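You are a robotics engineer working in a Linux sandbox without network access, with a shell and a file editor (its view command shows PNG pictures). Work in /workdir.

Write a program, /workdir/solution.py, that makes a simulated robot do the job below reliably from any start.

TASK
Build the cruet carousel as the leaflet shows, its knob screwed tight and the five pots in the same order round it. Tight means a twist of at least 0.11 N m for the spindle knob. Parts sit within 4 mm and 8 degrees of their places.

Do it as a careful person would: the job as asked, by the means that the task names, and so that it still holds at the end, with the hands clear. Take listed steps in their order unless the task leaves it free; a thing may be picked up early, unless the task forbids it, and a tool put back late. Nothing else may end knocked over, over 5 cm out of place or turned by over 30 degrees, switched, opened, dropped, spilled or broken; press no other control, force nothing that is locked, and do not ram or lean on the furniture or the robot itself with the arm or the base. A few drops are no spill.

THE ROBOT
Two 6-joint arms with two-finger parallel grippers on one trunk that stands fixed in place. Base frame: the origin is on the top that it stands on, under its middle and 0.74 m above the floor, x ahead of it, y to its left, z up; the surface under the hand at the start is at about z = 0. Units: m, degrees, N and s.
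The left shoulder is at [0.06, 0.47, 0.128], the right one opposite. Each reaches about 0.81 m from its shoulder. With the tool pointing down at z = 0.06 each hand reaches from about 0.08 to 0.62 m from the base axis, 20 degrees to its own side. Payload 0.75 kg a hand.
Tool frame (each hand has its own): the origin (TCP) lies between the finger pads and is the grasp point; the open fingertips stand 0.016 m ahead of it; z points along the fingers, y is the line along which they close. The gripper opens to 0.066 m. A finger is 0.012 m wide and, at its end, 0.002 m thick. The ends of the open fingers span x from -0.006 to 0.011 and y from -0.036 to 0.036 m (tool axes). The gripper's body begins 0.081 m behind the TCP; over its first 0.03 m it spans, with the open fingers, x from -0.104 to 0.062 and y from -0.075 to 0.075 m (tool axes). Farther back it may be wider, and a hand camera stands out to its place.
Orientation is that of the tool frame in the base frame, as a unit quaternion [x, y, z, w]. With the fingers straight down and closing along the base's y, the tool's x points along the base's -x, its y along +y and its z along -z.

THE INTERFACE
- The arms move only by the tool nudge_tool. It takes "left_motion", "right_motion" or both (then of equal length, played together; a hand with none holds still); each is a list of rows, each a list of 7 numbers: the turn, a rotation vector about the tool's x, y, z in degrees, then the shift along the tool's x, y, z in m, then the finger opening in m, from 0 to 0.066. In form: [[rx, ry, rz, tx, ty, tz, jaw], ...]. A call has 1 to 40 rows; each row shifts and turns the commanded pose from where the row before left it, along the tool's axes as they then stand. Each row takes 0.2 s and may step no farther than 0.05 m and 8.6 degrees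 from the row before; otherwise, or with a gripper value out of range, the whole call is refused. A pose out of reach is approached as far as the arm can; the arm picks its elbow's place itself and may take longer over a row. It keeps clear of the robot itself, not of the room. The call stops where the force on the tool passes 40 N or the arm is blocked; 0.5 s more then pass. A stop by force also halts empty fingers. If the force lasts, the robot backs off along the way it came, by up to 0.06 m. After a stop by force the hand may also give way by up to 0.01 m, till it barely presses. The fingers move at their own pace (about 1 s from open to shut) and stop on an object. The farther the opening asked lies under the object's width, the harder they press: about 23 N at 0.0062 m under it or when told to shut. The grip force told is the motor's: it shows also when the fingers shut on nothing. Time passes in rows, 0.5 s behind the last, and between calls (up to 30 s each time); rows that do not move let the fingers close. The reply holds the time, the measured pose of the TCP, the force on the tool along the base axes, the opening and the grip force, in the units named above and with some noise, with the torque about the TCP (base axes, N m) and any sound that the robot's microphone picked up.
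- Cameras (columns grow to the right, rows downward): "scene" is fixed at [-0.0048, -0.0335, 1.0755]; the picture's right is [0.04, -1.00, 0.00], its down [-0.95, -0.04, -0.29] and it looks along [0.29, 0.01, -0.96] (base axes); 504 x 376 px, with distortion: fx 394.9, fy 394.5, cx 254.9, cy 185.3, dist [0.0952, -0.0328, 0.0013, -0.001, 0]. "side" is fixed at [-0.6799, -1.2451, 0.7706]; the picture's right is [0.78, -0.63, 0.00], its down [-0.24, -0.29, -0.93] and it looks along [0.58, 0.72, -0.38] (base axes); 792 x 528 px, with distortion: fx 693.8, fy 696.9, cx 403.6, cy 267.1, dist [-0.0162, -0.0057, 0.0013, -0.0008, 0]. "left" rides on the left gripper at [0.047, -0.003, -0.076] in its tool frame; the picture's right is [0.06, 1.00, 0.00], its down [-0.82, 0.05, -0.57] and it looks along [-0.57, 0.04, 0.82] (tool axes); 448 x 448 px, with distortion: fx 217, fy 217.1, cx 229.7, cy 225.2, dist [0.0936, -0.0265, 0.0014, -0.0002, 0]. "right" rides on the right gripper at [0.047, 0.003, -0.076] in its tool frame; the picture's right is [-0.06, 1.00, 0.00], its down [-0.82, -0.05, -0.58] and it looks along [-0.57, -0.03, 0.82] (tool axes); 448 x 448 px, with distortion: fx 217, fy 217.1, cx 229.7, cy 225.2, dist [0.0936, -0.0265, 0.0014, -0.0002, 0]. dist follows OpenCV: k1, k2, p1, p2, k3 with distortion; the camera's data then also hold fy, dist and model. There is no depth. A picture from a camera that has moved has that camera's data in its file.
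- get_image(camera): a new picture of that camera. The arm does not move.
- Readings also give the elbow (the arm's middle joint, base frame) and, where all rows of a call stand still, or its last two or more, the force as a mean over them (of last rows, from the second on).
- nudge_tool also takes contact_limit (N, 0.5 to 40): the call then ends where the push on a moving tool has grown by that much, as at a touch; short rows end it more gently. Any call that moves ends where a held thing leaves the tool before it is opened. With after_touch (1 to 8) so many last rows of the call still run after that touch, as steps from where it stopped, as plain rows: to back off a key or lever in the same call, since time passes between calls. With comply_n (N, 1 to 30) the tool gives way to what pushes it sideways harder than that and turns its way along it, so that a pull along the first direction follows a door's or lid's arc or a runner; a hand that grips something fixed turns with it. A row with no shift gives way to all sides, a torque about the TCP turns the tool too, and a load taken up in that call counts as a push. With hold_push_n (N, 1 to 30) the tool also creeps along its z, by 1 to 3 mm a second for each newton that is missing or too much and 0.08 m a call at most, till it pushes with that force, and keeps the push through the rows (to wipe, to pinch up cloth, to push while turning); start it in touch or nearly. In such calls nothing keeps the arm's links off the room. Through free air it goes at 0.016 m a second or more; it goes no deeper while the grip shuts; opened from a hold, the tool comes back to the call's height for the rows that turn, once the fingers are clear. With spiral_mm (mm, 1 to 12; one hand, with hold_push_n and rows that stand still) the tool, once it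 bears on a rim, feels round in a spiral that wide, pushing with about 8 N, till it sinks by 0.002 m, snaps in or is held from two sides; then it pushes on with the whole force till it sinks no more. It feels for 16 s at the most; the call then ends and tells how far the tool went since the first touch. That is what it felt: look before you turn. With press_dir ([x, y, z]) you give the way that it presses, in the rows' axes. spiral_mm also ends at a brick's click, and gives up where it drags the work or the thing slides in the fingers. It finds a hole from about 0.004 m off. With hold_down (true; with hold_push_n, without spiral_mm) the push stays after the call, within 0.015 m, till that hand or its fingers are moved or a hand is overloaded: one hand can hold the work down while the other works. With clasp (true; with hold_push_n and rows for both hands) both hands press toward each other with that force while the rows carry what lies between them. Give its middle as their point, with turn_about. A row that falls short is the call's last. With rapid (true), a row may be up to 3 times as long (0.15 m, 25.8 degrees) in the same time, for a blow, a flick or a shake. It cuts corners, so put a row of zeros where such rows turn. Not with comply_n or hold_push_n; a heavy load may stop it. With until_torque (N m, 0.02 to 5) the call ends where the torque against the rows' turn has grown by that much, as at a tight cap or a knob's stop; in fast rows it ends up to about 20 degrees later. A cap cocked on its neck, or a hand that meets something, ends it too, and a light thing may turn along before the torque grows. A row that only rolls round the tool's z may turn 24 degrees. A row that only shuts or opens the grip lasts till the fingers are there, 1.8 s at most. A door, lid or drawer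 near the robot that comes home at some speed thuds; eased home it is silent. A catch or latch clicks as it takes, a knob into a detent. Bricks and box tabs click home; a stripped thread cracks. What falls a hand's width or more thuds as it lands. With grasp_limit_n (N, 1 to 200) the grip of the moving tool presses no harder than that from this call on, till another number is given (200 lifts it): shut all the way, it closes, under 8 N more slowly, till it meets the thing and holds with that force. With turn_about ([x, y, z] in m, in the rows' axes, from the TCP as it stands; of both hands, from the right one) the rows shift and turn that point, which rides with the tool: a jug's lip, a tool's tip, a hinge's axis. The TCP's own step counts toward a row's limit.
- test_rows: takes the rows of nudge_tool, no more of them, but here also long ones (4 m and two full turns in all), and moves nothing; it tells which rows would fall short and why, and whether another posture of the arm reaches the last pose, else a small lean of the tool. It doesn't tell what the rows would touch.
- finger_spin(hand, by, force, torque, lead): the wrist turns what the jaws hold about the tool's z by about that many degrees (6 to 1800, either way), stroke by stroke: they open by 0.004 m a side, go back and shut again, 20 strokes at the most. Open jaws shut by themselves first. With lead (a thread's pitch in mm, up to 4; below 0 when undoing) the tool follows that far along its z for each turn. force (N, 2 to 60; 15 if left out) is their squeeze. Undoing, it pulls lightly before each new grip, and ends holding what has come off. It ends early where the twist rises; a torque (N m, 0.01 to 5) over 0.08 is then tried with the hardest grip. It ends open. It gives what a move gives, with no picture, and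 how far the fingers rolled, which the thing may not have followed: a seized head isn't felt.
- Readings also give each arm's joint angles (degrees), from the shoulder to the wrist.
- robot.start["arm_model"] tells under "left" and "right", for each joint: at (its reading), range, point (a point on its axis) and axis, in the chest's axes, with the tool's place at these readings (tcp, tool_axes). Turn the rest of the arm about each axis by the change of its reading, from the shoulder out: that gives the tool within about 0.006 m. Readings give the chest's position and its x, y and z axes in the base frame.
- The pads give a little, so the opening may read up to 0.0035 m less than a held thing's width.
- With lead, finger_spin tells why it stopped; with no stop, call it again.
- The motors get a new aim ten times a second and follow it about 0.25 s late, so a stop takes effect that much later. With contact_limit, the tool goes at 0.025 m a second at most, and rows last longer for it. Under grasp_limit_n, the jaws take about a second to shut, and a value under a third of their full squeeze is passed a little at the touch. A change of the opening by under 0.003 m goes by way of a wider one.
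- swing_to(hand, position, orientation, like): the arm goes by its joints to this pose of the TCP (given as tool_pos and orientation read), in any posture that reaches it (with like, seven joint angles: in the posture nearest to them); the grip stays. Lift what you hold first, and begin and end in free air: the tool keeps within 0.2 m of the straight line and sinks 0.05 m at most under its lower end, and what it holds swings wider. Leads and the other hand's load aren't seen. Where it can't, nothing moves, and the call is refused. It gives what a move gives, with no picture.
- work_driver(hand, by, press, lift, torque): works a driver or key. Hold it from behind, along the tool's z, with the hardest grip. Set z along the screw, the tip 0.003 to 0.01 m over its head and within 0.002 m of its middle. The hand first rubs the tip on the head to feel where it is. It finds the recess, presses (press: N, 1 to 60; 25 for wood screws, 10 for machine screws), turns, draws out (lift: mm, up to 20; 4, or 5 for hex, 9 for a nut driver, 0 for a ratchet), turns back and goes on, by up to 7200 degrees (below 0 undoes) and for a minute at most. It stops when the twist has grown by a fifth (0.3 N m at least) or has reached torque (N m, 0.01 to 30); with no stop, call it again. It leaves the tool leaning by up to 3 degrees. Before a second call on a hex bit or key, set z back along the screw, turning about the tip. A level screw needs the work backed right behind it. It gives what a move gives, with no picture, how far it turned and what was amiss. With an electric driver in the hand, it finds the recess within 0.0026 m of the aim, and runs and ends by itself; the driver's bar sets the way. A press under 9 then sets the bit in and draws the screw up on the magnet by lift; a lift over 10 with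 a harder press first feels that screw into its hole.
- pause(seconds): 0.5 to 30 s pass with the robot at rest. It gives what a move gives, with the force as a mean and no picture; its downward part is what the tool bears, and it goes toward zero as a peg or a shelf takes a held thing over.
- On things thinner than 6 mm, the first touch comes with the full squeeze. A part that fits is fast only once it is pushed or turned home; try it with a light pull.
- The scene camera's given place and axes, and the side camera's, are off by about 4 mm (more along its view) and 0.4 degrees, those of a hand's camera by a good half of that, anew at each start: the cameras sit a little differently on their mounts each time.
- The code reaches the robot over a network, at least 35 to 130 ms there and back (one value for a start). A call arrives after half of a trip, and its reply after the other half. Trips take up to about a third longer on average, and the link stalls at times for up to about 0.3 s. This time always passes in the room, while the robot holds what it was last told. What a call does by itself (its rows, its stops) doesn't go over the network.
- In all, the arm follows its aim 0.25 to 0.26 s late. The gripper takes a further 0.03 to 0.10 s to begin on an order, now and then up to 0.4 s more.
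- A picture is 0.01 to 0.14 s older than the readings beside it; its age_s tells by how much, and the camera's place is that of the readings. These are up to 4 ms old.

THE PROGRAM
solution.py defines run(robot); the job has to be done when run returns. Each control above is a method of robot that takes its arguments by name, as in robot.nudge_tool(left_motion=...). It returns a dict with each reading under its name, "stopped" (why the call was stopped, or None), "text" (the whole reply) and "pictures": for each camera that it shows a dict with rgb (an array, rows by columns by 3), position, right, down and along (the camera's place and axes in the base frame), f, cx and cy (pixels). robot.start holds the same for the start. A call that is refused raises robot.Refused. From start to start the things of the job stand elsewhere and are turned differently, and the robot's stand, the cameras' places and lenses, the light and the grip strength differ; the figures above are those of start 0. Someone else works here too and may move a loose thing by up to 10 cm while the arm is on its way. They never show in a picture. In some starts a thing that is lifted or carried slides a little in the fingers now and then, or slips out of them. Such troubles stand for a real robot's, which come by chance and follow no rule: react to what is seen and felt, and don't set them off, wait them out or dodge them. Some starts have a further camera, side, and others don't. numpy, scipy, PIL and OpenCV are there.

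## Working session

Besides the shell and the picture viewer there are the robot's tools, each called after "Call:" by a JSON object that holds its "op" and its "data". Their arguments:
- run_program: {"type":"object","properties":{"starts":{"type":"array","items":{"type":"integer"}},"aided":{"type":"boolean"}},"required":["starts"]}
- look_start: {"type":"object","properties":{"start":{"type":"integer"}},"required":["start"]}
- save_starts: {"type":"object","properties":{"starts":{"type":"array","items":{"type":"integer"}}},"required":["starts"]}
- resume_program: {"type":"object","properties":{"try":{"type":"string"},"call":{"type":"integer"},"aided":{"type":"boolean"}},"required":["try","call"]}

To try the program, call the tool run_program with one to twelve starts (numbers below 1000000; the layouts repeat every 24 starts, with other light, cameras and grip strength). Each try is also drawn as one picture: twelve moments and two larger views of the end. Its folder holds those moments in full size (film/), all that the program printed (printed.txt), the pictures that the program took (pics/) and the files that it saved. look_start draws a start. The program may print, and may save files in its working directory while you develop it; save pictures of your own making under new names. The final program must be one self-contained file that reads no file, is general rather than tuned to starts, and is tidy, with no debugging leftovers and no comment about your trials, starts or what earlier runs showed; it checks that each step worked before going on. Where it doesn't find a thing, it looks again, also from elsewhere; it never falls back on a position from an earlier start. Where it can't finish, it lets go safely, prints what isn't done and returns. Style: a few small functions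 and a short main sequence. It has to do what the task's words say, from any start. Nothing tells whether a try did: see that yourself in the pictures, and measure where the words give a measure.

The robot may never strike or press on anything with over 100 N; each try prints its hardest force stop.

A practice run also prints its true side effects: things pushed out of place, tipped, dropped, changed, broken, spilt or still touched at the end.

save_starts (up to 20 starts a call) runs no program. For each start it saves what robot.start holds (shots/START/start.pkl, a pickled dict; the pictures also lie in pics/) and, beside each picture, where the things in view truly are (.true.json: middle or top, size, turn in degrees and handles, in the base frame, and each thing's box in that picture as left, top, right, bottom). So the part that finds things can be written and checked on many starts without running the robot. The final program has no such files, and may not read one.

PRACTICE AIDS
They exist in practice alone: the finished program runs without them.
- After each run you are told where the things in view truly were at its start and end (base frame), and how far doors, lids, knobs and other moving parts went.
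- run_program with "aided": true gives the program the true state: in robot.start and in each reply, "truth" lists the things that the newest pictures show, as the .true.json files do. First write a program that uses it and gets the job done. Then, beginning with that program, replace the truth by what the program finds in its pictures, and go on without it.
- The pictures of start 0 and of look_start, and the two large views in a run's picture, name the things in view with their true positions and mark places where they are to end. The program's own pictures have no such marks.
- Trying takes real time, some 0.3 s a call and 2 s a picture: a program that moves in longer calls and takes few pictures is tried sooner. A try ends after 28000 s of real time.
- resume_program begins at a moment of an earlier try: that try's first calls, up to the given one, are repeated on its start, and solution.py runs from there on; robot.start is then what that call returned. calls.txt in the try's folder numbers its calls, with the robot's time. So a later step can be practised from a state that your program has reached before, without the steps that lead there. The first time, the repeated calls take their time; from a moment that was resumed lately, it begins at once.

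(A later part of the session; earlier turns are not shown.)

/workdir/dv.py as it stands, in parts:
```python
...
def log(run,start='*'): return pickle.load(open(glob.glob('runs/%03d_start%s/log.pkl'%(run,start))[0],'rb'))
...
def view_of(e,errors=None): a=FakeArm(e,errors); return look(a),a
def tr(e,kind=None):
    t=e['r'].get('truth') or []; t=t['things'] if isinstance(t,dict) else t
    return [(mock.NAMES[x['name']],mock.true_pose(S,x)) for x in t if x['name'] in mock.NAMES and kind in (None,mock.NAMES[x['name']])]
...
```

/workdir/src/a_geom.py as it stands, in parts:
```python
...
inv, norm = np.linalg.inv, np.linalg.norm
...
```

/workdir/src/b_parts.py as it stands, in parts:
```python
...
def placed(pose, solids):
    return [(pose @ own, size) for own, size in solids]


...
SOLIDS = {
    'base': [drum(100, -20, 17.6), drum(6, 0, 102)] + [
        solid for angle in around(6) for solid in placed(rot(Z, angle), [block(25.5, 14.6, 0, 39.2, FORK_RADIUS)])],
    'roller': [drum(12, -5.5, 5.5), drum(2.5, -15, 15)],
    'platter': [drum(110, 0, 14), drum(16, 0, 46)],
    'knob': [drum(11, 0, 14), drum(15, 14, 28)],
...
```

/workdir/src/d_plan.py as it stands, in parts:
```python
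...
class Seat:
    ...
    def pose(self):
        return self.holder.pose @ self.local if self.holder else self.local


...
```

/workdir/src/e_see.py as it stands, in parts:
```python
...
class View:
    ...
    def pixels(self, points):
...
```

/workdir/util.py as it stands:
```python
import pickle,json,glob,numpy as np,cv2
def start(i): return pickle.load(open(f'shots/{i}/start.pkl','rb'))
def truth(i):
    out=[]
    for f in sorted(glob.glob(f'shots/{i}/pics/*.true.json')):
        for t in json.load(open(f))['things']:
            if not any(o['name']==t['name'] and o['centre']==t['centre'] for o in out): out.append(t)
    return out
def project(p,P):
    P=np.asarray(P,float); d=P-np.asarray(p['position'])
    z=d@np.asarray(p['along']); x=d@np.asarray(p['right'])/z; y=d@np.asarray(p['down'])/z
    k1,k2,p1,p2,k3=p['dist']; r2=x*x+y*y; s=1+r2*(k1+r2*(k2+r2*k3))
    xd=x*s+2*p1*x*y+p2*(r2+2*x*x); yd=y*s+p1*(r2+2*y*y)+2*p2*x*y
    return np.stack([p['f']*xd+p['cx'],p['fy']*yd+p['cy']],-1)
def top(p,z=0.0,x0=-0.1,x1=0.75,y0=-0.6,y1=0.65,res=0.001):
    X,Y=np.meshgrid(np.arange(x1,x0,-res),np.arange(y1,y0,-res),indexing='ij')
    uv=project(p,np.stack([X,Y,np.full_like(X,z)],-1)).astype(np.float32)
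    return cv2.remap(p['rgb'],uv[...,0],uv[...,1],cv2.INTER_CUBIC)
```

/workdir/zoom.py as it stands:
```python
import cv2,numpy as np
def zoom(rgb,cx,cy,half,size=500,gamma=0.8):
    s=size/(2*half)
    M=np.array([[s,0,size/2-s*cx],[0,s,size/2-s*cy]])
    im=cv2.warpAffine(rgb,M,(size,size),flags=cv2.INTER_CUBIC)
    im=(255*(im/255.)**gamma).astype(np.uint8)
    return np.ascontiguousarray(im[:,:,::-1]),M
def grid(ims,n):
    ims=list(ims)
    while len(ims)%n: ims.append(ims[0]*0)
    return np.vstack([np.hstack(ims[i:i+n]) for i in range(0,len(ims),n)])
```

```bash
cd /workdir && cat src/x_log.py src/y_aided.py m1.py m4.py dv.py
```

```text
# ---- development only
import pickle, time, traceback
np.set_printoptions(precision=2, suppress=True, linewidth=200)
LOG = []
def note(*a):
    def f(x):
        if isinstance(x, np.ndarray) and x.shape == (6,): return str(x[:3] / DEG) + str(x[3:] / MM)
        return '%.4g' % x if isinstance(x, float) else str(x)
    print('#%d' % Spy.calls, *map(f, a), file=open('notes.txt', 'a'), flush=True)
class Spy:
    calls = 0
    def __init__(s, robot): s.robot, s.start, s.Refused, s.truth, s.world = robot, robot.start, robot.Refused, robot.start.get('truth'), None
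    def __getattr__(s, name):
        def call(**kw):
            r = getattr(s.robot, name)(**kw); Spy.calls += 1
            if 'truth' in r: s.truth = r['truth']
            e = dict(n=Spy.calls, name=name, kw=kw, r=r)
            if s.world:
                e['arms'] = {a.side: dict(read=a.read, aim=a.aim, way=a.way, known=a.aim_known, errors=a.errors.copy(), width=a.width, held=a.held and a.held.kind, in_hand=a.in_hand) for a in s.world.arms}
                e['things'] = [(t.kind, t.pose.copy(), t.fitted) for t in s.world.things]
            LOG.append(e)
            if r.get('stopped'): note('STOPPED', name, r['stopped'])
            return r
        return call
def save_log(): pickle.dump(LOG, open('log.pkl', 'wb'))
NAMES={'cruet stand base':'base','roller':'roller','cruet platter':'platter','soy cruet':'soy','vinegar cruet':'vinegar','salt shaker':'salt','pepper shaker':'pepper','chilli pot':'chilli','chilli pot lid':'lid','spindle knob':'knob','cruet carousel leaflet':'leaflet','roller tray':'roller tray','platter tray':'platter tray'}
def true_pose(t):
    k=NAMES[t['name']]; c=t['centre']; yaw=np.radians(t['yaw']); h=t['size'][2]
    if k=='roller': return shift(*c)@rot(2,yaw)@rot(1,np.pi/2)
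    if k=='leaflet': return shift(c[0],c[1],0)@rot(2,yaw+np.pi/2)@shift(-0.0965,0,0)
    if 'tray' in k or k=='platter': yaw+=np.pi/2
    if t['tilt']>60: return shift(*c)@rot(2,yaw)@rot(0,np.pi/2)@shift(z=-h/2)
    T=shift(*c)@rot(2,yaw)@shift(z=-h/2)
    if k in('soy','vinegar'): T=T@shift(x=-0.001)
    return T
ARM_STATE = ('errors', 'sightings', 'lag', 'lag_doubt', 'way', 'jaw', 'in_hand', 'read', 'width', 'aim', 'aim_known', 'turned_at', 'mount')
def checkpoint(world, name):
    note('checkpoint', name)
    pickle.dump(dict(n=Spy.calls, arms=[{k: getattr(a, k) for k in ARM_STATE} for a in world.arms], held=[a.held and world.things.index(a.held) for a in world.arms],
                     things=[dict(vars(t)) for t in world.things], extra={k: v for k, v in vars(world).items() if k not in ('robot', 'arms', 'things')}), open('ckpt_%s.pkl' % name, 'wb'))
def restored(robot, path):
    c = pickle.load(open(path, 'rb')); robot = Spy(robot); Spy.calls = c['n']
    world = robot.world = World.__new__(World); world.robot = robot; vars(world).update(c['extra']); world.things, world.arms = [], []
    for t in c['things']: world.things.append(Thing(t['kind'], t['pose'])); vars(world.things[-1]).update(t)
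    for side, state, held in zip(SHOULDER, c['arms'], c['held']):
        a = Arm.__new__(Arm); a.robot, a.side = robot, side; vars(a).update(state); a.held = None if held is None else world.things[held]; world.arms.append(a)
    return world
BASE_DOUBT = 0.5 * MM
def things_of(truth): return [Thing(NAMES[t['name']], true_pose(t)) for t in (truth['things'] if isinstance(truth, dict) else truth) if t['name'] in NAMES]
def true_near(world, kind, pose):
    c = [t for t in things_of(world.robot.truth) if t.kind == kind]
    return min(c, key=lambda t: apart(t.pose, pose)).pose if c else None
def observe(world, arm, view, thing):
    if thing.kind in ('platter', 'base'):
        f = (fit_platter if thing.kind == 'platter' else fit_base)(view, thing.pose, 1 * DEG, 3 * MM); note('fit', thing.kind, f.support, f.count, difference(f.pose, thing.pose)); thing.pose = f.pose
    else:
        p = true_near(world, thing.kind, thing.pose)
        if p is not None: thing.pose = p
def check_hold(world, arm, view, holder):
    kind = arm.held.kind; pose = arm.tool @ arm.in_hand
    if kind == 'platter':
        f = fit(view, PLATTER, pose, [4 * DEG] * 3 + [3 * MM] * 3, (12, 8, 6, 4, 3, 2, 2)); note('held platter', f.support, f.count, difference(f.pose, pose)); arm.in_hand = inv(arm.tool) @ f.pose
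        return
    for s in arm.held.solids: view.hide(apply(arm.tool @ arm.in_hand, surface_points(SOLIDS[kind])), 5)
    off = np.zeros(3)
    if holder and holder.kind in ('base', 'platter'):
        for t in world.all(*POTS, 'knob'):
            if t.fitted: view.hide(apply(t.pose, surface_points(SOLIDS[t.kind])), 3)
        f = (fit_platter if holder.kind == 'platter' else fit_base)(view, holder.pose, 1 * DEG, 3 * MM); note('fit', holder.kind, f.support, f.count, difference(f.pose, holder.pose))
        if f.support > 0.5:
            if holder.kind == 'platter': f.pose = level(f.pose, 0.0437)
            holder.pose = f.pose; t = true_near(world, holder.kind, holder.pose)
            if t is not None: off = (f.pose - t)[:3, 3]
    t = true_near(world, kind, pose)
    if t is not None:
        d = t[:3, 3] + off - pose[:3, 3]; note('held', kind, 'off', off / MM, 'slip in tool', arm.tool[:3, :3].T @ d / MM, 'axis', heading(pose, Z) / DEG, heading(t, Z) / DEG)
        if kind == 'roller': arm.in_hand = inv(arm.tool) @ shift(*d) @ pose
def start_aided(robot):
    robot = Spy(robot); world = robot.world = World(robot)
    for arm in world.arms:
        up = joints_for(arm.side, shift(z=0.06) @ arm.tool, True); arm.restore_aim(); travel(world, arm, PARKED)
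    robot.get_image(camera='scene')
    world.things = things_of(robot.truth)
    if not world.all('roller tray'):
        x, y, a = TRAYS[tuple(np.round(world.one('base').pose[:2, 3], 3))]; world.things.append(Thing('roller tray', shift(x, y) @ rot(2, a * DEG)))
    if not world.all('leaflet'):
        x, y, a = LAYOUTS[tuple(np.round(world.one('base').pose[:2, 3], 3))][1] or (0.51, 0, 0); world.things.append(Thing('leaflet', shift(x, y) @ rot(2, a)))
    return world
TRAYS = {(0.29, -0.037): (0.321, 0.245, 0), (0.365, 0.047): (0.371, 0.345, 0), (0.367, 0.069): (0.321, 0.345, 0), (0.238, 0.033): (0.321, 0.295, 0), (0.329, 0.019): (0.321, 0.295, 0), (0.35, 0.015): (0.321, 0.295, 0), (0.308, 0.01): (0.335, 0.285, -9), (0.343, 0.029): (0.321, 0.295, 0), (0.356, 0.004): (0.321, 0.295, 0), (0.23, 0.024): (0.321, 0.295, 0), (0.227, 0.005): (0.321, 0.295, 0), (0.282, 0.066): (0.371, 0.345, 0), (0.305, -0.061): (0.321, 0.245, 0)}
def survey(world):
    for arm in world.arms:
        if travel_between(arm.q, PARKED) > 0.1: travel(world, arm, PARKED)
    world.robot.get_image(camera='scene')
    for t in world.things:
        p = true_near(world, t.kind, t.pose)
        if p is not None and apart(p, t.pose) < 0.12 and not t.fitted:
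            if apart(p, t.pose) > 0.01: note('MOVED', t.kind, (p - t.pose)[:3, 3] / MM)
            if t.kind in ('base', 'platter'): t.pose = shift(*(p - t.pose)[:3, 3]) @ t.pose
            else: t.pose = p
LAYOUTS = {(0.29, -0.037): (0, []), (0.304, -0.045): (1, []), (0.3, -0.051): (2, []), (0.365, 0.047): (3, []), (0.367, 0.069): (4, []), (0.318, -0.013): (5, []), (0.288, -0.025): (6, []), (0.393, 0.051): (7, []), (0.198, 0.007): (8, []), (0.238, 0.033): (9, []), (0.308, 0.01): (14, []), (0.329, 0.019): (11, []), (0.354, 0.038): (12, []), (0.35, 0.015): (13, []), (0.343, 0.029): (15, []), (0.356, 0.004): (16, []), (0.337, -0.015): (17, []), (0.23, 0.024): (18, []), (0.353, 0.052): (19, []), (0.227, 0.005): (20, []), (0.282, 0.066): (21, []), (0.305, -0.061): (22, [0.507, -0.008, -0.07]), (0.283, -0.005): (23, [])}
RESUME = '/workdir/runs/012_start0/ckpt_161_knob.pkl'
def run(robot):
    try:
        if RESUME:
            world = restored(robot, RESUME)
            if not world.all('leaflet'): world.things.append(Thing('leaflet',shift(.606,-.052,0)@rot(2,-4*DEG)@shift(-0.0965,0,0)))
        else:
            world = start_aided(robot)
            for arm in world.arms[::-1]: learn_errors(world, arm)
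            checkpoint(world, 'rollers')
        if not all(r.fitted for r in world.all('roller')): fit_rollers(world)
        base, platter = world.one('base'), world.one('platter')
        if not platter.fitted:
            survey(world)
            look_at(world, world.arms[1], base, world.arms[1].q)
            install(world, platter, [Seat(base, shift(z=PLATTER_HEIGHT * MM))], slide_on)
        if not world.one('knob').fitted:
            platter.pose[2, 3] = 0.0437
            install(world, world.one('knob'), [Seat(platter, shift(z=(SHOULDER_HEIGHT - PLATTER_HEIGHT) * MM))], screw_on)
        fit_pots(world)
        install(world, world.one('lid'), [Seat(world.one('chilli'), shift(z=41 * MM))])
        survey(world)
    except Exception: traceback.print_exc()
    save_log()
def run(robot):
    try:
        world = start_aided(robot)
        for arm in world.arms[::-1]: learn_errors(world, arm)
        for arm, ys in zip(world.arms, ((0.15, 0.3, 0.45), (0, -0.15, -0.3))):
            make_room(world, arm); views = []
            for i, x in enumerate((0.03, 0.18, 0.33, 0.48, 0.63)):
                for y in ys[::1 - 2 * (i % 2)]:
                    spot = np.array([x, y, 0.0])
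                    if x > 0.45 and y < 0.1 or x < 0.1 and y > 0.4: continue
                    if any(v.shows(v.pixels(spot + lathe((60, 0), count=6))).all() for v in views): continue
                    try: travel(world, arm, viewpoint(world, arm, spot, 0.36, arm.q))
                    except Failed as e: note(x, y, e); continue
                    views.append(look(arm)); LOG[-1]['tag'] = 'sweep'
            note(arm.side, len(views))
            for t in sorted(world.all(*GRIPS), key=lambda t: t.pose[0, 3]):
                if t.kind != 'platter' and (t.pose[1, 3] > 0) == (arm.side == 'left'):
                    try: travel(world, arm, viewpoint(world, arm, t.solids[0][0][:3, 3], 0.19, arm.q))
                    except Failed as e: note(t.kind, e); continue
                    look(arm); LOG[-1]['tag'] = t.kind
    except Exception: traceback.print_exc()
    save_log()
import mock,pickle,numpy as np,cv2,glob,sys,time
from zoom import zoom,grid
S=mock.load(); globals().update(S)
np.set_printoptions(precision=2,suppress=True,linewidth=220)
def log(run,start='*'): return pickle.load(open(glob.glob('runs/%03d_start%s/log.pkl'%(run,start))[0],'rb'))
class FakeArm:
    def __init__(s,e,errors=None):
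        s.side=e['kw']['camera']; a=e['arms'][s.side]; s.read=a['read']; s.errors=a['errors'] if errors is None else errors; s.width=a['width']; s.in_hand=a['in_hand']; s.kind=a['held']
        s.robot=s; s.e=e; s.tool=tool_at(s.side,true_joints(s.read,s.errors))
    def get_image(s,camera): return s.e['r']
def view_of(e,errors=None): a=FakeArm(e,errors); return look(a),a
def tr(e,kind=None):
    t=e['r'].get('truth') or []; t=t['things'] if isinstance(t,dict) else t
    return [(mock.NAMES[x['name']],mock.true_pose(S,x)) for x in t if x['name'] in mock.NAMES and kind in (None,mock.NAMES[x['name']])]
def draw(view,items,c=(224,150),half=224,size=500,mask=True):
    rgb=view.picture['rgb'].copy()
    im,M=zoom(rgb,c[0],c[1],half,size)
    if mask:
        for k in cv2.findContours(1-view.free,cv2.RETR_LIST,cv2.CHAIN_APPROX_NONE)[0]: cv2.polylines(im,[np.round(k[:,0]@M[:,:2].T+M[:,2]).astype(np.int32)],True,(120,120,0),1)
    for layers,pose,col in items:
        for l in layers:
            for u in outline(view,l,pose)[1]@M[:,:2].T+M[:,2]:
                if 0<=u[0]<size-1 and 0<=u[1]<size-1: im[int(u[1]+.5),int(u[0]+.5)]=col
    return im
```

```bash
cd /workdir && cat mock.py zoom.py t6.py; ls runs; ls runs/017*; ls shots/0 shots/0/pics; cat shots/0/pics/*scene.true.json | head -c 3000
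```

```text
"""offline helpers: a World from the saved truth"""
import numpy as np, pickle, glob, json
from util import start, truth, top
NAMES={'cruet stand base':'base','roller':'roller','cruet platter':'platter','soy cruet':'soy','vinegar cruet':'vinegar','salt shaker':'salt','pepper shaker':'pepper','chilli pot':'chilli','chilli pot lid':'lid','spindle knob':'knob','cruet carousel leaflet':'leaflet','roller tray':'roller tray','platter tray':'platter tray'}
def load(*files):
    g={}; exec(compile(''.join(open(f).read() for f in (files or sorted(glob.glob('src/[a-w]_*.py')))),'src','exec'),g); return g
def true_pose(S,t):
    shift,rot=S['shift'],S['rot']; k=NAMES[t['name']]; c=t['centre']; yaw=np.radians(t['yaw']); h=t['size'][2]
    if k=='roller': return shift(*c)@rot(2,yaw)@rot(1,np.pi/2)
    if k=='leaflet': return shift(c[0],c[1],0)@rot(2,yaw+np.pi/2)@shift(-0.0965,0,0)
    if 'tray' in k or k=='platter': yaw+=np.pi/2
    if t['tilt']>60: return shift(*c)@rot(2,yaw)@rot(0,np.pi/2)@shift(z=-h/2)
    T=shift(*c)@rot(2,yaw)@shift(z=-h/2)
    if k in('soy','vinegar'): T=T@shift(x=-0.001)
    return T
class R:
    def __init__(s,i): s.start=start(i)
TRAYS={0:(0.321,0.245,0),3:(0.371,0.345,0),4:(0.321,0.345,0),9:(0.321,0.295,0),11:(0.321,0.295,0),13:(0.321,0.295,0),14:(0.335,0.285,-9),15:(0.321,0.295,0),16:(0.321,0.295,0),18:(0.321,0.295,0),20:(0.321,0.295,0),21:(0.371,0.345,0),22:(0.321,0.245,0)}
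def world(S,i):
    w=S['World'](R(i))
    for t in truth(i): w.things.append(S['Thing'](NAMES[t['name']],true_pose(S,t)))
    if not w.all('roller tray'):
        x,y,a=TRAYS[i]; w.things.append(S['Thing']('roller tray',S['shift'](x,y)@S['rot'](2,np.radians(a))))
    return w
import cv2,numpy as np
def zoom(rgb,cx,cy,half,size=500,gamma=0.8):
    s=size/(2*half)
    M=np.array([[s,0,size/2-s*cx],[0,s,size/2-s*cy]])
    im=cv2.warpAffine(rgb,M,(size,size),flags=cv2.INTER_CUBIC)
    im=(255*(im/255.)**gamma).astype(np.uint8)
    return np.ascontiguousarray(im[:,:,::-1]),M
def grid(ims,n):
    ims=list(ims)
    while len(ims)%n: ims.append(ims[0]*0)
    return np.vstack([np.hstack(ims[i:i+n]) for i in range(0,len(ims),n)])
from dv import *
ims=[]
for st in (22,15,38,27):
    es=[e for e in log(17,st) if e['name']=='get_image' and e['kw']['camera']=='scene']
    ims.append(cv2.resize(es[0]['r']['pictures']['scene']['rgb'][:,:,::-1],None,fx=1.9,fy=1.9,interpolation=cv2.INTER_CUBIC))
cv2.imwrite('v/sc4.png',grid(ims,2))
ims=[]
for e in log(17,22)+log(17,38):
    if e.get('tag')=='sweep': ims.append(e['r']['pictures'][e['kw']['camera']]['rgb'][:300,:,::-1])
cv2.imwrite('v/sw.png',grid(ims[:20],4))
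003_start7
004_start0
005_start0
006_start0
007_start0
008_start0
009_start0
010_start0
011_start0
012_start0
013_start0
014_start0
015_start0
016_start0
017_start15
017_start22
017_start27
017_start38
runs/017_start15:
calls.txt
film
film.png
log.pkl
pics
printed.txt
solution.py

runs/017_start22:
calls.txt
film
film.png
log.pkl
pics
printed.txt
solution.py

runs/017_start27:
calls.txt
film
film.png
log.pkl
pics
printed.txt
solution.py

runs/017_start38:
calls.txt
film
film.png
log.pkl
pics
printed.txt
solution.py
shots/0:
pics
start.pkl

shots/0/pics:
000_left.json
000_left.png
000_left.true.json
000_right.json
000_right.png
000_right.true.json
000_scene.json
000_scene.png
000_scene.true.json
000_side.json
000_side.png
000_side.true.json
{"time_s": 0.0, "things": [{"name": "cruet stand base", "centre": [0.29, -0.037, 0.051], "size": [0.2, 0.2, 0.102], "yaw": -93.0, "tilt": 0, "foot_top_z": [0.0, 0.102], "box": [223, 164, 294, 234]}, {"name": "roller", "centre": [0.093, 0.25, 0.012], "size": [0.03, 0.024, 0.024], "yaw": -102.0, "tilt": 10, "foot_top_z": [-0.003, 0.026], "box": [141, 261, 153, 272]}, {"name": "roller", "centre": [0.448, 0.191, 0.017], "size": [0.03, 0.024, 0.024], "yaw": 45.0, "tilt": 10, "foot_top_z": [0.002, 0.031], "box": [178, 138, 186, 146]}, {"name": "roller", "centre": [0.44, 0.326, 0.017], "size": [0.03, 0.024, 0.024], "yaw": -90.0, "tilt": 10, "foot_top_z": [0.002, 0.031], "box": [129, 139, 140, 148]}, {"name": "roller", "centre": [0.391, 0.155, 0.017], "size": [0.03, 0.024, 0.024], "yaw": -55.0, "tilt": 10, "foot_top_z": [0.002, 0.031], "box": [188, 156, 198, 165]}, {"name": "roller", "centre": [0.544, 0.195, 0.012], "size": [0.03, 0.024, 0.024], "yaw": 6.0, "tilt": 10, "foot_top_z": [-0.003, 0.026], "box": [179, 108, 187, 118]}, {"name": "roller",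 "centre": [0.45, 0.011, 0.012], "size": [0.03, 0.024, 0.024], "yaw": 167.0, "tilt": 10, "foot_top_z": [-0.003, 0.026], "box": [240, 140, 249, 149]}, {"name": "cruet platter", "centre": [0.361, -0.325, 0.028], "size": [0.22, 0.22, 0.046], "yaw": -90.0, "tilt": 0, "foot_top_z": [0.005, 0.051], "box": [322, 142, 401, 216]}, {"name": "soy cruet", "centre": [0.556, 0.274, 0.043], "size": [0.048, 0.046, 0.086], "yaw": 97.0, "tilt": 0, "foot_top_z": [0.0, 0.086], "box": [142, 92, 166, 117]}, {"name": "vinegar cruet", "centre": [0.36, 0.269, 0.048], "size": [0.048, 0.046, 0.086], "yaw": 161.0, "tilt": 0, "foot_top_z": [0.005, 0.091], "box": [140, 156, 160, 178]}, {"name": "salt shaker", "centre": [0.06, 0.155, 0.032], "size": [0.046, 0.046, 0.064], "yaw": -53.0, "tilt": 0, "foot_top_z": [0.0, 0.064], "box": [170, 270, 191, 289]}, {"name": "pepper shaker", "centre": [0.386, 0.448, 0.032], "size": [0.046, 0.046, 0.064], "yaw": -172.0, "tilt": 0, "foot_top_z": [0.0, 0.064], "box": [74, 146, 99, 168]}, {"name": "chilli pot", "centre": [0.062, 0.33, 0.023], "size": [0.046, 0.046, 0.046], "yaw": -141.0, "tilt": 0, "foot_top_z": [0.0, 0.046], "box": [100, 267, 124, 287]}, {"name": "chilli pot lid", "centre": [0.086, -0.194, 0.014], "size": [0.047, 0.047, 0.028], "yaw": 171.0, "tilt": 0, "foot_top_z": [0.0, 0.028], "box": [306, 266, 324, 284]}, {"name": "spindle knob", "centre": [0.084, -0.061, 0.014], "size": [0.03, 0.03, 0.028], "yaw": -60.0, "tilt": 0, "foot_top_z": [0.0, 0.028], "box": [260, 267, 271, 279]}, {"name": "platter tray", "centre": [0.321, -0.325, 0.006], "size": [0.28, 0.33, 0.012], "yaw": -90.0, "tilt": 0, "foot_top_z": [0.0, 0.012], "box": [311, 135, 418, 253]}]}
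```

View /workdir/v/sc4.png

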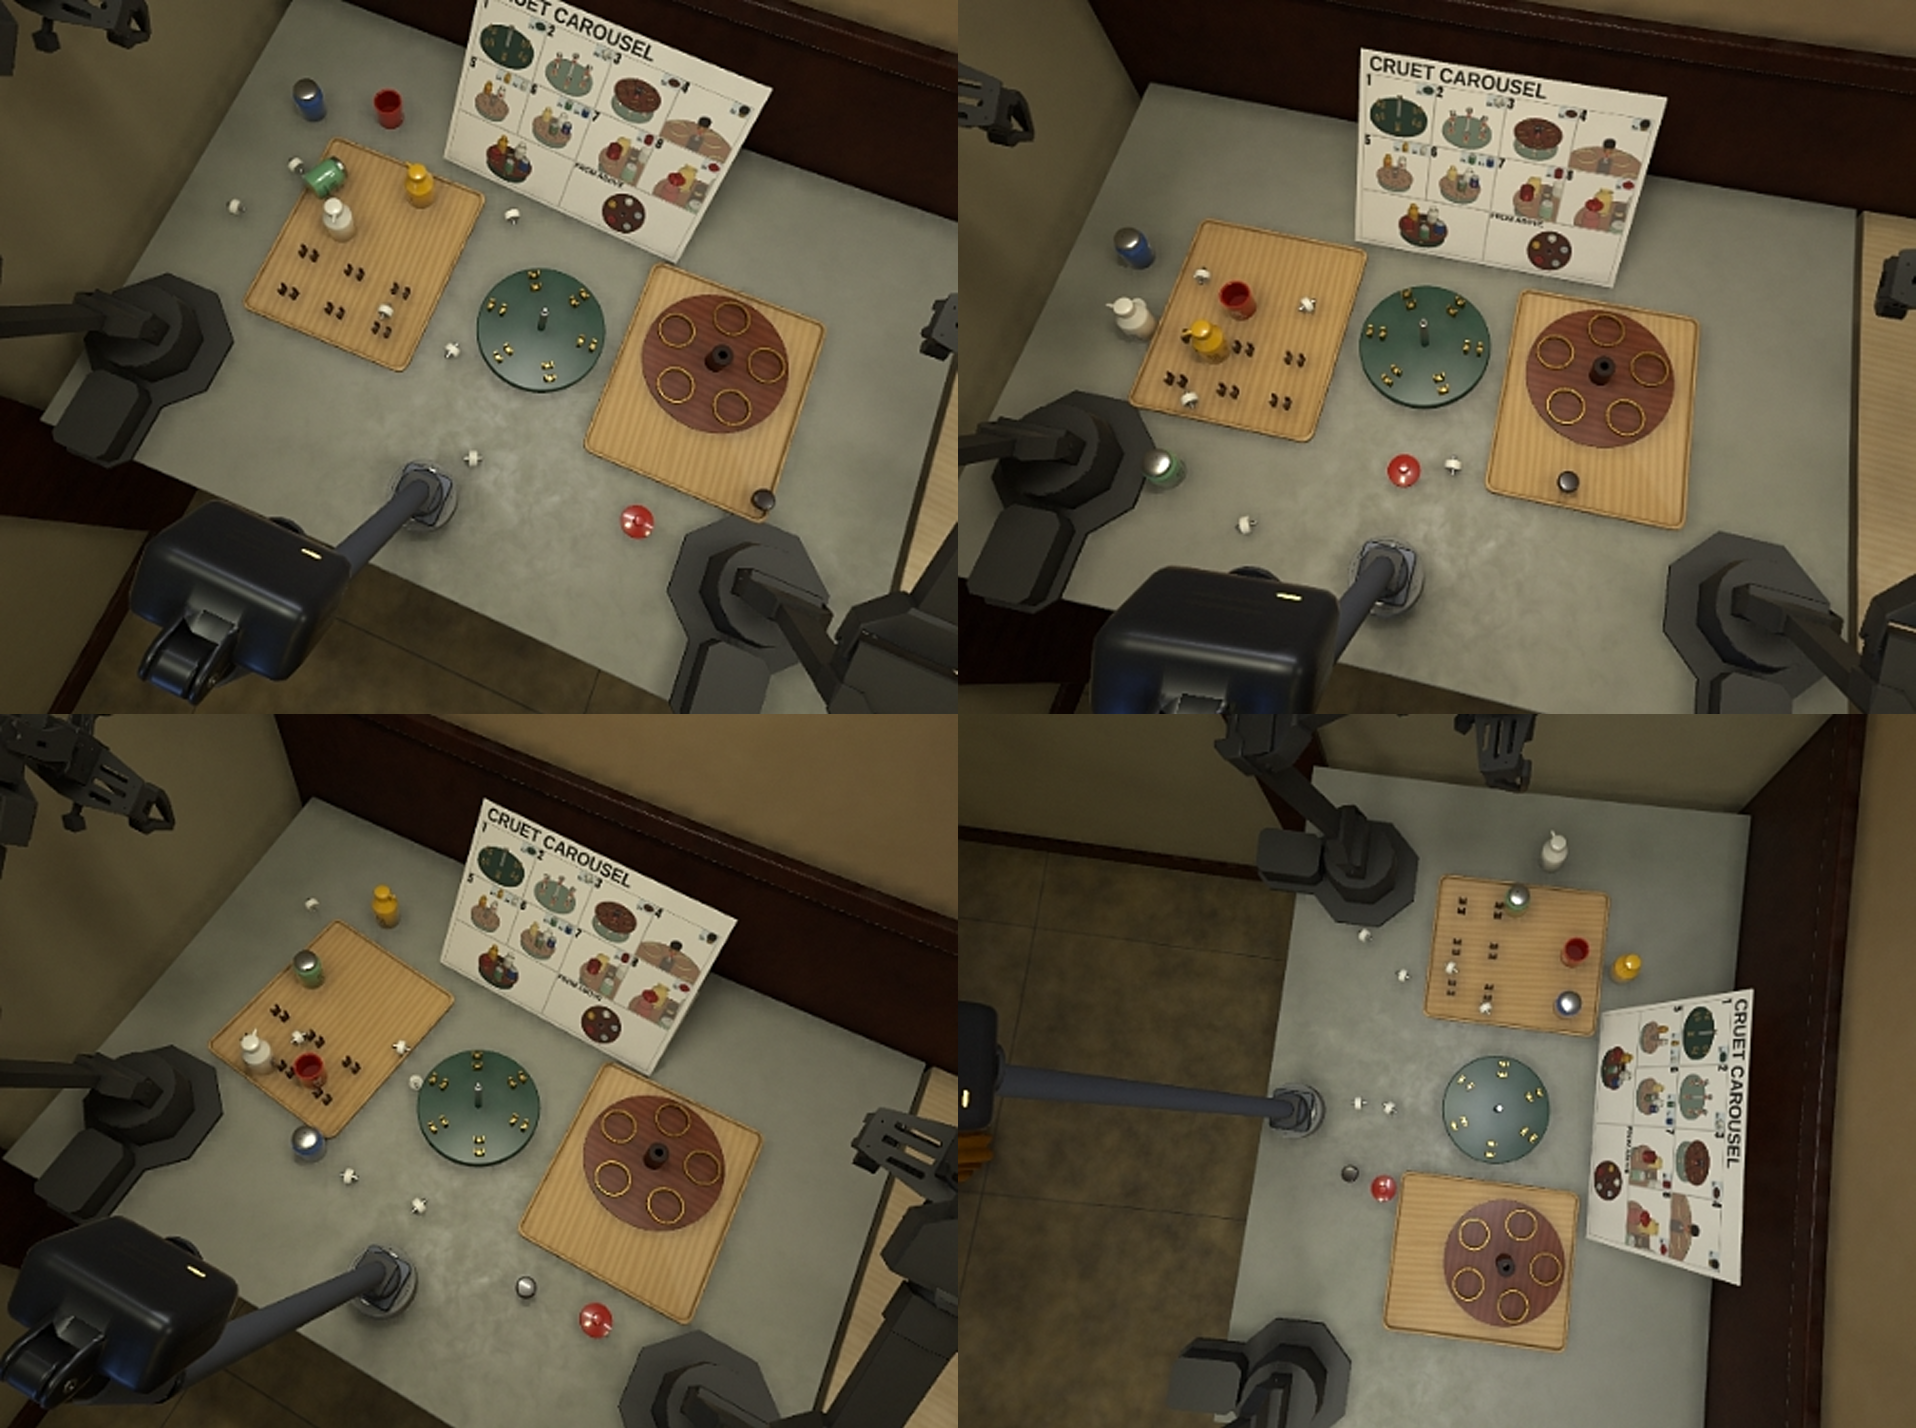

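Call:
{"op": "save_starts", "data": {"starts": [100,101,102,103,104,105,106,107,108,109,110,111,112,113,114,115,116,117,118,119]}}

```text
shots/100: start.pkl, pics/000_scene.true.json, pics/000_right.true.json, pics/000_left.true.json, pics/000_side.true.json
shots/101: start.pkl, pics/000_scene.true.json, pics/000_right.true.json, pics/000_left.true.json, pics/000_side.true.json
shots/102: start.pkl, pics/000_scene.true.json, pics/000_right.true.json, pics/000_left.true.json, pics/000_side.true.json
shots/103: start.pkl, pics/000_scene.true.json, pics/000_right.true.json, pics/000_left.true.json, pics/000_side.true.json
shots/104: start.pkl, pics/000_scene.true.json, pics/000_right.true.json, pics/000_left.true.json, pics/000_side.true.json
shots/105: start.pkl, pics/000_scene.true.json, pics/000_right.true.json, pics/000_left.true.json, pics/000_side.true.json
shots/106: start.pkl, pics/000_scene.true.json, pics/000_right.true.json, pics/000_left.true.json, pics/000_side.true.json
shots/107: start.pkl, pics/000_scene.true.json, pics/000_right.true.json, pics/000_left.true.json, pics/000_side.true.json
shots/108: start.pkl, pics/000_scene.true.json, pics/000_right.true.json, pics/000_left.true.json, pics/000_side.true.json
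shots/109: start.pkl, pics/000_scene.true.json, pics/000_right.true.json, pics/000_left.true.json, pics/000_side.true.json
shots/110: start.pkl, pics/000_scene.true.json, pics/000_right.true.json, pics/000_left.true.json, pics/000_side.true.json
shots/111: start.pkl, pics/000_scene.true.json, pics/000_right.true.json, pics/000_left.true.json, pics/000_side.true.json
shots/112: start.pkl, pics/000_scene.true.json, pics/000_right.true.json, pics/000_left.true.json, pics/000_side.true.json
shots/113: start.pkl, pics/000_scene.true.json, pics/000_right.true.json, pics/000_left.true.json, pics/000_side.true.json
shots/114: start.pkl, pics/000_scene.true.json, pics/000_right.true.json, pics/000_left.true.json, pics/000_side.true.json
shots/115: start.pkl, pics/000_scene.true.json, pics/000_right.true.json, pics/000_left.true.json, pics/000_side.true.json
shots/116: start.pkl, pics/000_scene.true.json, pics/000_right.true.json, pics/000_left.true.json, pics/000_side.true.json
shots/117: start.pkl, pics/000_scene.true.json, pics/000_right.true.json, pics/000_left.true.json, pics/000_side.true.json
shots/118: start.pkl, pics/000_scene.true.json, pics/000_right.true.json, pics/000_left.true.json, pics/000_side.true.json
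shots/119: start.pkl, pics/000_scene.true.json, pics/000_right.true.json, pics/000_left.true.json, pics/000_side.true.json
```

```bash
cd /workdir && cat util.py && cat > t7.py <<'E'
from dv import *
kind=sys.argv[1].split(',')
ims=[]
for st in (22,15,38,27):
    for e in log(17,st):
        if e.get('tag') in kind:
            v,a=view_of(e)
            c=[p for k,p in tr(e,e['tag'])]
            if not c: continue
            ax=v.pose[:3,3]
            p=min(c,key=lambda p:norm(v.pixels(p[:3,3])-(229,130)))
            mid=placed(p,SOLIDS[e['tag']])[0][0][:3,3]
            u=v.pixels(mid)
            im,M=zoom(v.picture['rgb'],u[0],u[1],30 if e['tag'] in('roller',) else 55,240)
            ims.append(im)
cv2.imwrite('v/c.png',grid(ims,8 if len(ims)>16 else 4))
E
python t7.py roller
```

```text
import pickle,json,glob,numpy as np,cv2
def start(i): return pickle.load(open(f'shots/{i}/start.pkl','rb'))
def truth(i):
    out=[]
    for f in sorted(glob.glob(f'shots/{i}/pics/*.true.json')):
        for t in json.load(open(f))['things']:
            if not any(o['name']==t['name'] and o['centre']==t['centre'] for o in out): out.append(t)
    return out
def project(p,P):
    P=np.asarray(P,float); d=P-np.asarray(p['position'])
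    z=d@np.asarray(p['along']); x=d@np.asarray(p['right'])/z; y=d@np.asarray(p['down'])/z
    k1,k2,p1,p2,k3=p['dist']; r2=x*x+y*y; s=1+r2*(k1+r2*(k2+r2*k3))
    xd=x*s+2*p1*x*y+p2*(r2+2*x*x); yd=y*s+p1*(r2+2*y*y)+2*p2*x*y
    return np.stack([p['f']*xd+p['cx'],p['fy']*yd+p['cy']],-1)
def top(p,z=0.0,x0=-0.1,x1=0.75,y0=-0.6,y1=0.65,res=0.001):
    X,Y=np.meshgrid(np.arange(x1,x0,-res),np.arange(y1,y0,-res),indexing='ij')
    uv=project(p,np.stack([X,Y,np.full_like(X,z)],-1)).astype(np.float32)
    return cv2.remap(p['rgb'],uv[...,0],uv[...,1],cv2.INTER_CUBIC)
```

View /workdir/v/c.png

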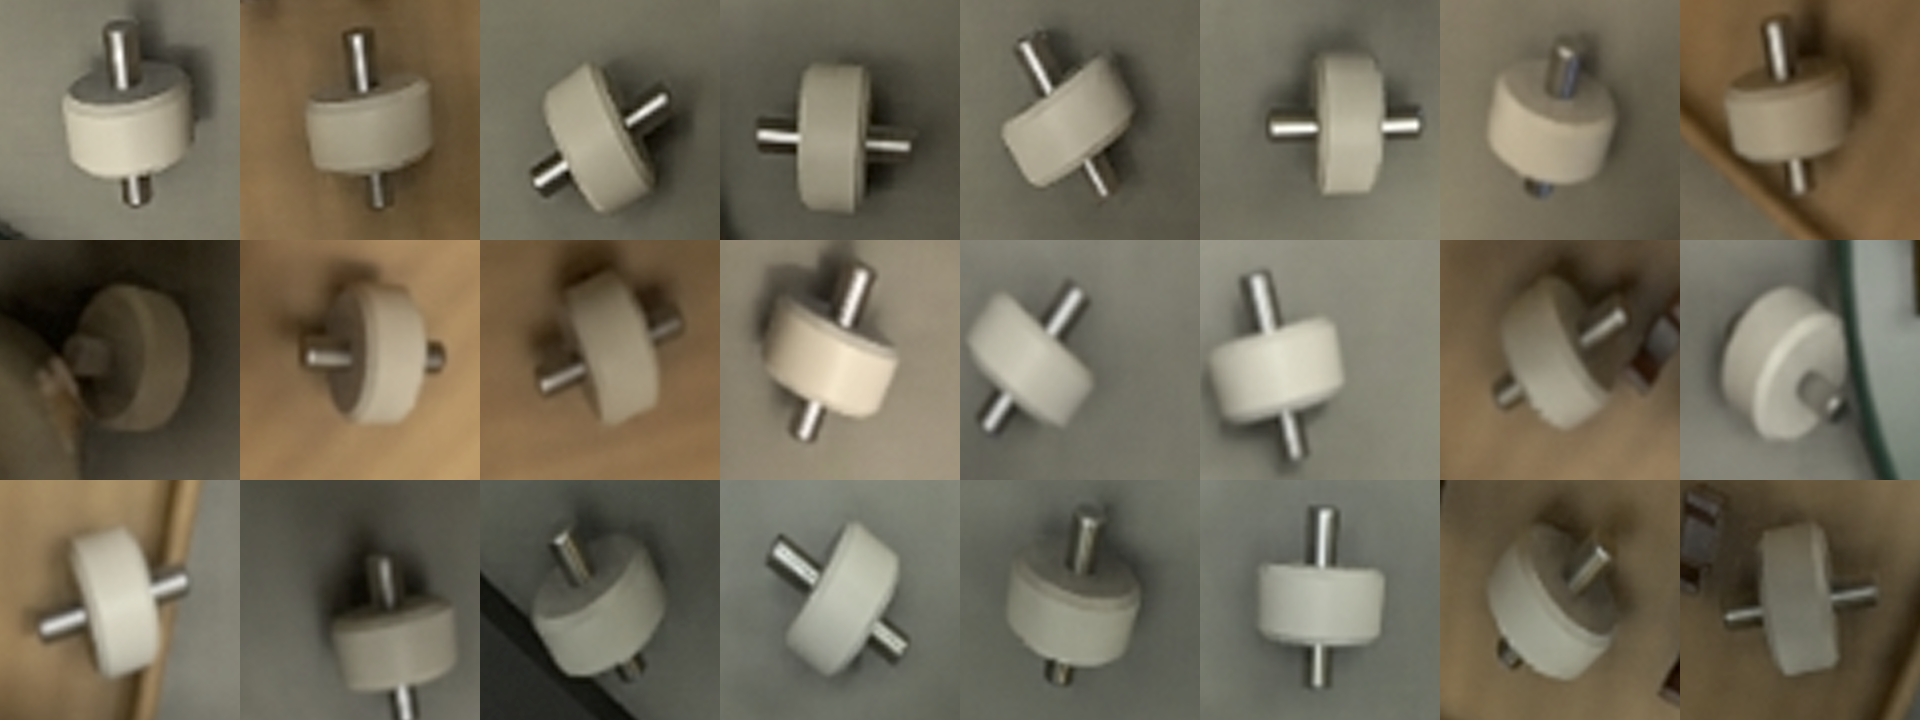

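```bash
cd /workdir && python t7.py soy,vinegar,salt,pepper,chilli,lid,knob
```

```text
(no output)
```

View /workdir/v/c.png

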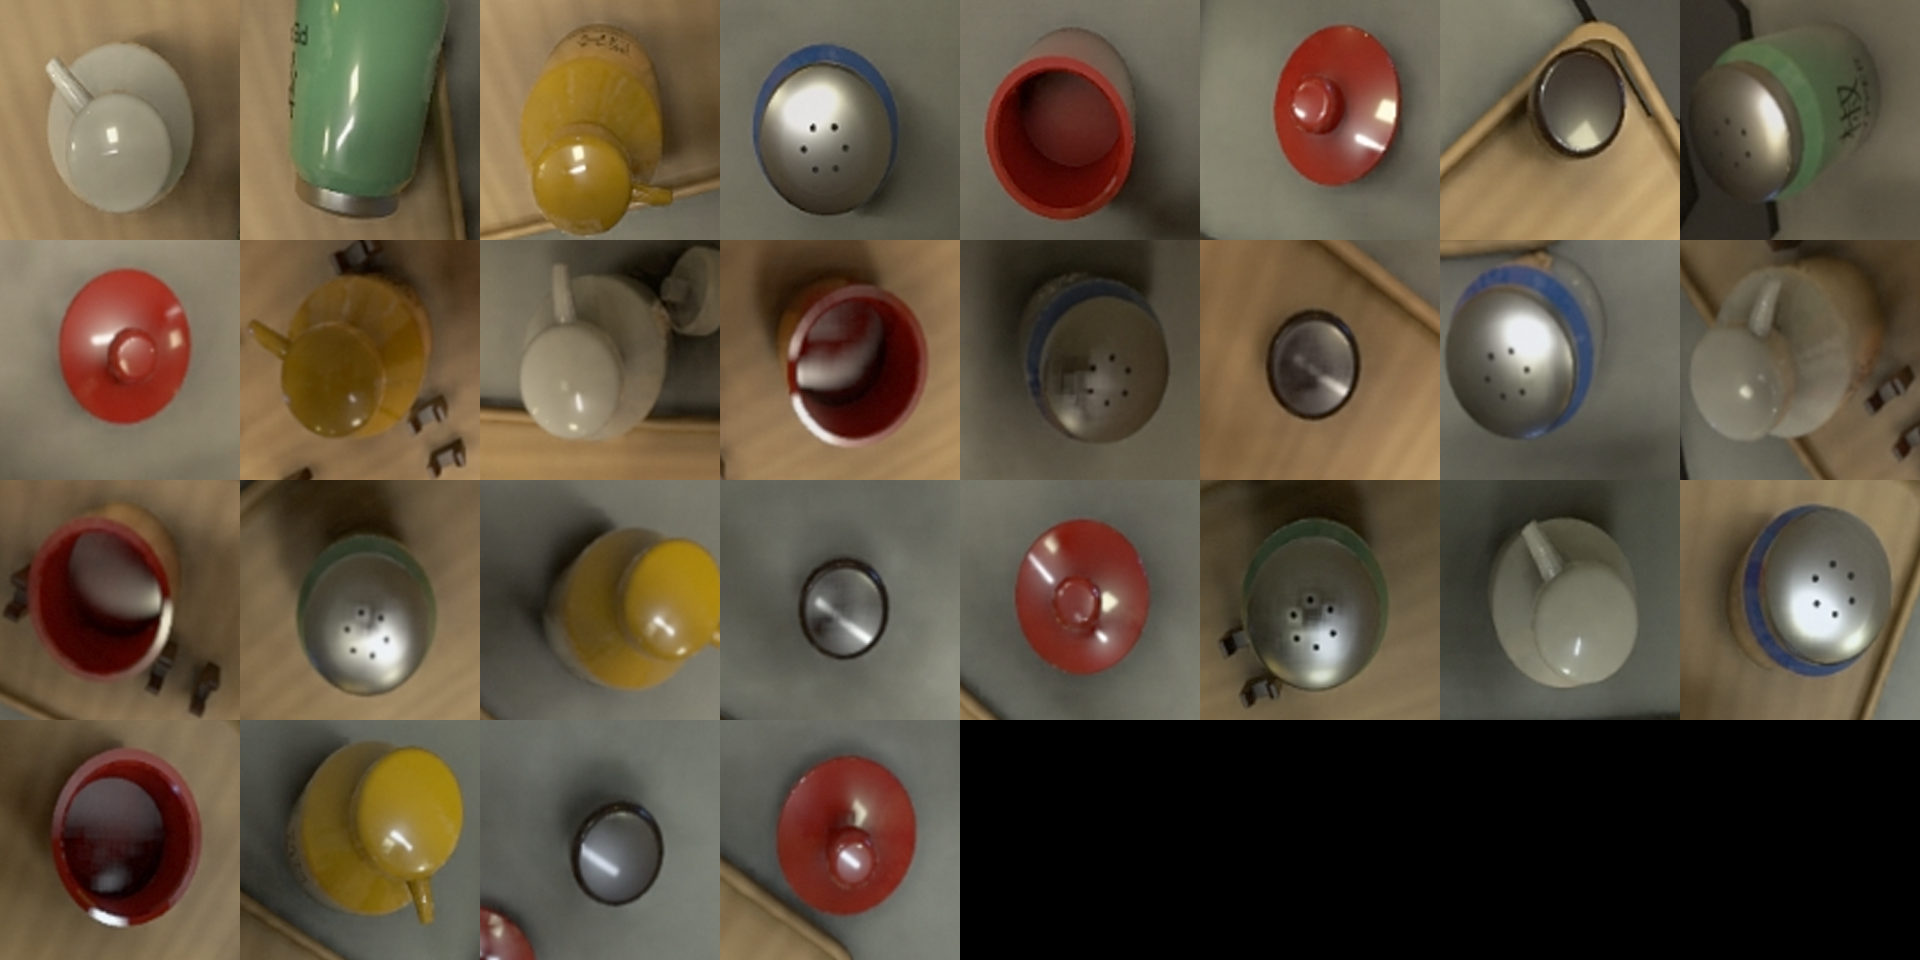

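```bash
cd /workdir && cat > t8.py <<'E'
from dv import *
from util import start,truth
ims=[]
for i in list(range(24))+list(range(100,120)):
    p=start(i)['pictures']['scene']
    print(i,np.array(p['position']),np.array(p['along']),round(p['f']),end=' | ' if i%2==0 else '\n')
for i in range(100,112):
    ims.append(start(i)['pictures']['scene']['rgb'][:,:,::-1])
cv2.imwrite('v/c.png',grid(ims,4))
E
python t8.py
```

```text
0 [-0.   -0.03  1.08] [ 0.29  0.01 -0.96] 395 | 1 [-0.14  0.11  1.48] [ 0.26 -0.04 -0.97] 503
2 [-0.06  0.12  1.09] [ 0.28 -0.03 -0.96] 442 | 3 [ 0.08 -0.23  1.12] [ 0.22  0.29 -0.93] 361
4 [0.02 0.26 1.13] [ 0.22 -0.13 -0.97] 353 | 5 [0.4  0.01 1.15] [-0.08  0.06 -0.99] 379
6 [-0.08  0.11  1.11] [ 0.23 -0.01 -0.97] 332 | 7 [-0.15  0.06  1.16] [ 0.36 -0.03 -0.93] 434
8 [0.5  0.1  1.47] [-0.18 -0.05 -0.98] 503 | 9 [-0.05 -0.02  1.11] [ 0.3   0.06 -0.95] 351
10 [0.45 0.13 1.13] [-0.12 -0.09 -0.99] 368 | 11 [-0.01 -0.04  1.15] [ 0.25  0.01 -0.97] 368
12 [0.26 0.01 1.14] [ 0.11  0.04 -0.99] 351 | 13 [-0.02 -0.2   1.12] [ 0.31  0.22 -0.92] 393
14 [-0.26 -0.09  1.46] [ 0.41  0.05 -0.91] 503 | 15 [-0.11 -0.11  1.09] [ 0.38  0.09 -0.92] 405
16 [-0.   -0.25  1.12] [ 0.26  0.19 -0.95] 402 | 17 [-0.22  0.21  1.41] [ 0.36 -0.09 -0.93] 503
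18 [ 0.38 -0.1   1.15] [-0.06  0.16 -0.98] 312 | 19 [-0.08 -0.05  1.12] [ 0.36  0.09 -0.93] 419
20 [-0.14  0.13  1.43] [ 0.3  -0.05 -0.95] 503 | 21 [0.32 0.17 1.17] [ 0.02 -0.09 -1.  ] 305
22 [-0.07 -0.12  1.14] [ 0.26  0.11 -0.96] 398 | 23 [-0.04  0.35  1.38] [ 0.29 -0.16 -0.94] 503
100 [0.02 0.22 1.14] [ 0.25 -0.09 -0.96] 307 | 101 [0.14 0.18 1.15] [ 0.13 -0.07 -0.99] 403
102 [-0.11  0.06  1.47] [ 0.2  -0.01 -0.98] 447 | 103 [-0.06 -0.23  1.52] [ 0.26  0.19 -0.95] 503
104 [ 0.02 -0.12  1.1 ] [ 0.22  0.13 -0.97] 427 | 105 [ 0.06 -0.18  1.08] [ 0.22  0.28 -0.93] 343
106 [ 0.03 -0.27  1.07] [ 0.3   0.26 -0.92] 425 | 107 [ 0.04 -0.18  1.13] [ 0.23  0.2  -0.95] 388
108 [-0.05 -0.04  1.11] [ 0.38  0.01 -0.93] 434 | 109 [ 0.23 -0.05  1.18] [ 0.08  0.14 -0.99] 370
110 [-0.12  0.2   1.13] [ 0.34 -0.11 -0.93] 433 | 111 [ 0.07 -0.27  1.1 ] [ 0.27  0.29 -0.92] 401
112 [-0.06 -0.25  1.11] [ 0.31  0.18 -0.93] 410 | 113 [ 0.07 -0.21  1.14] [ 0.29  0.2  -0.94] 427
114 [ 0.44 -0.12  1.14] [-0.11  0.18 -0.98] 322 | 115 [-0.03 -0.27  1.15] [ 0.31  0.27 -0.91] 386
116 [-0.02 -0.16  1.09] [ 0.33  0.15 -0.93] 366 | 117 [ 0.04 -0.14  1.1 ] [ 0.27  0.18 -0.94] 391
118 [-0.12 -0.11  1.49] [ 0.23  0.07 -0.97] 503 | 119 [0.59 0.17 1.09] [-0.21 -0.1  -0.97] 334
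```

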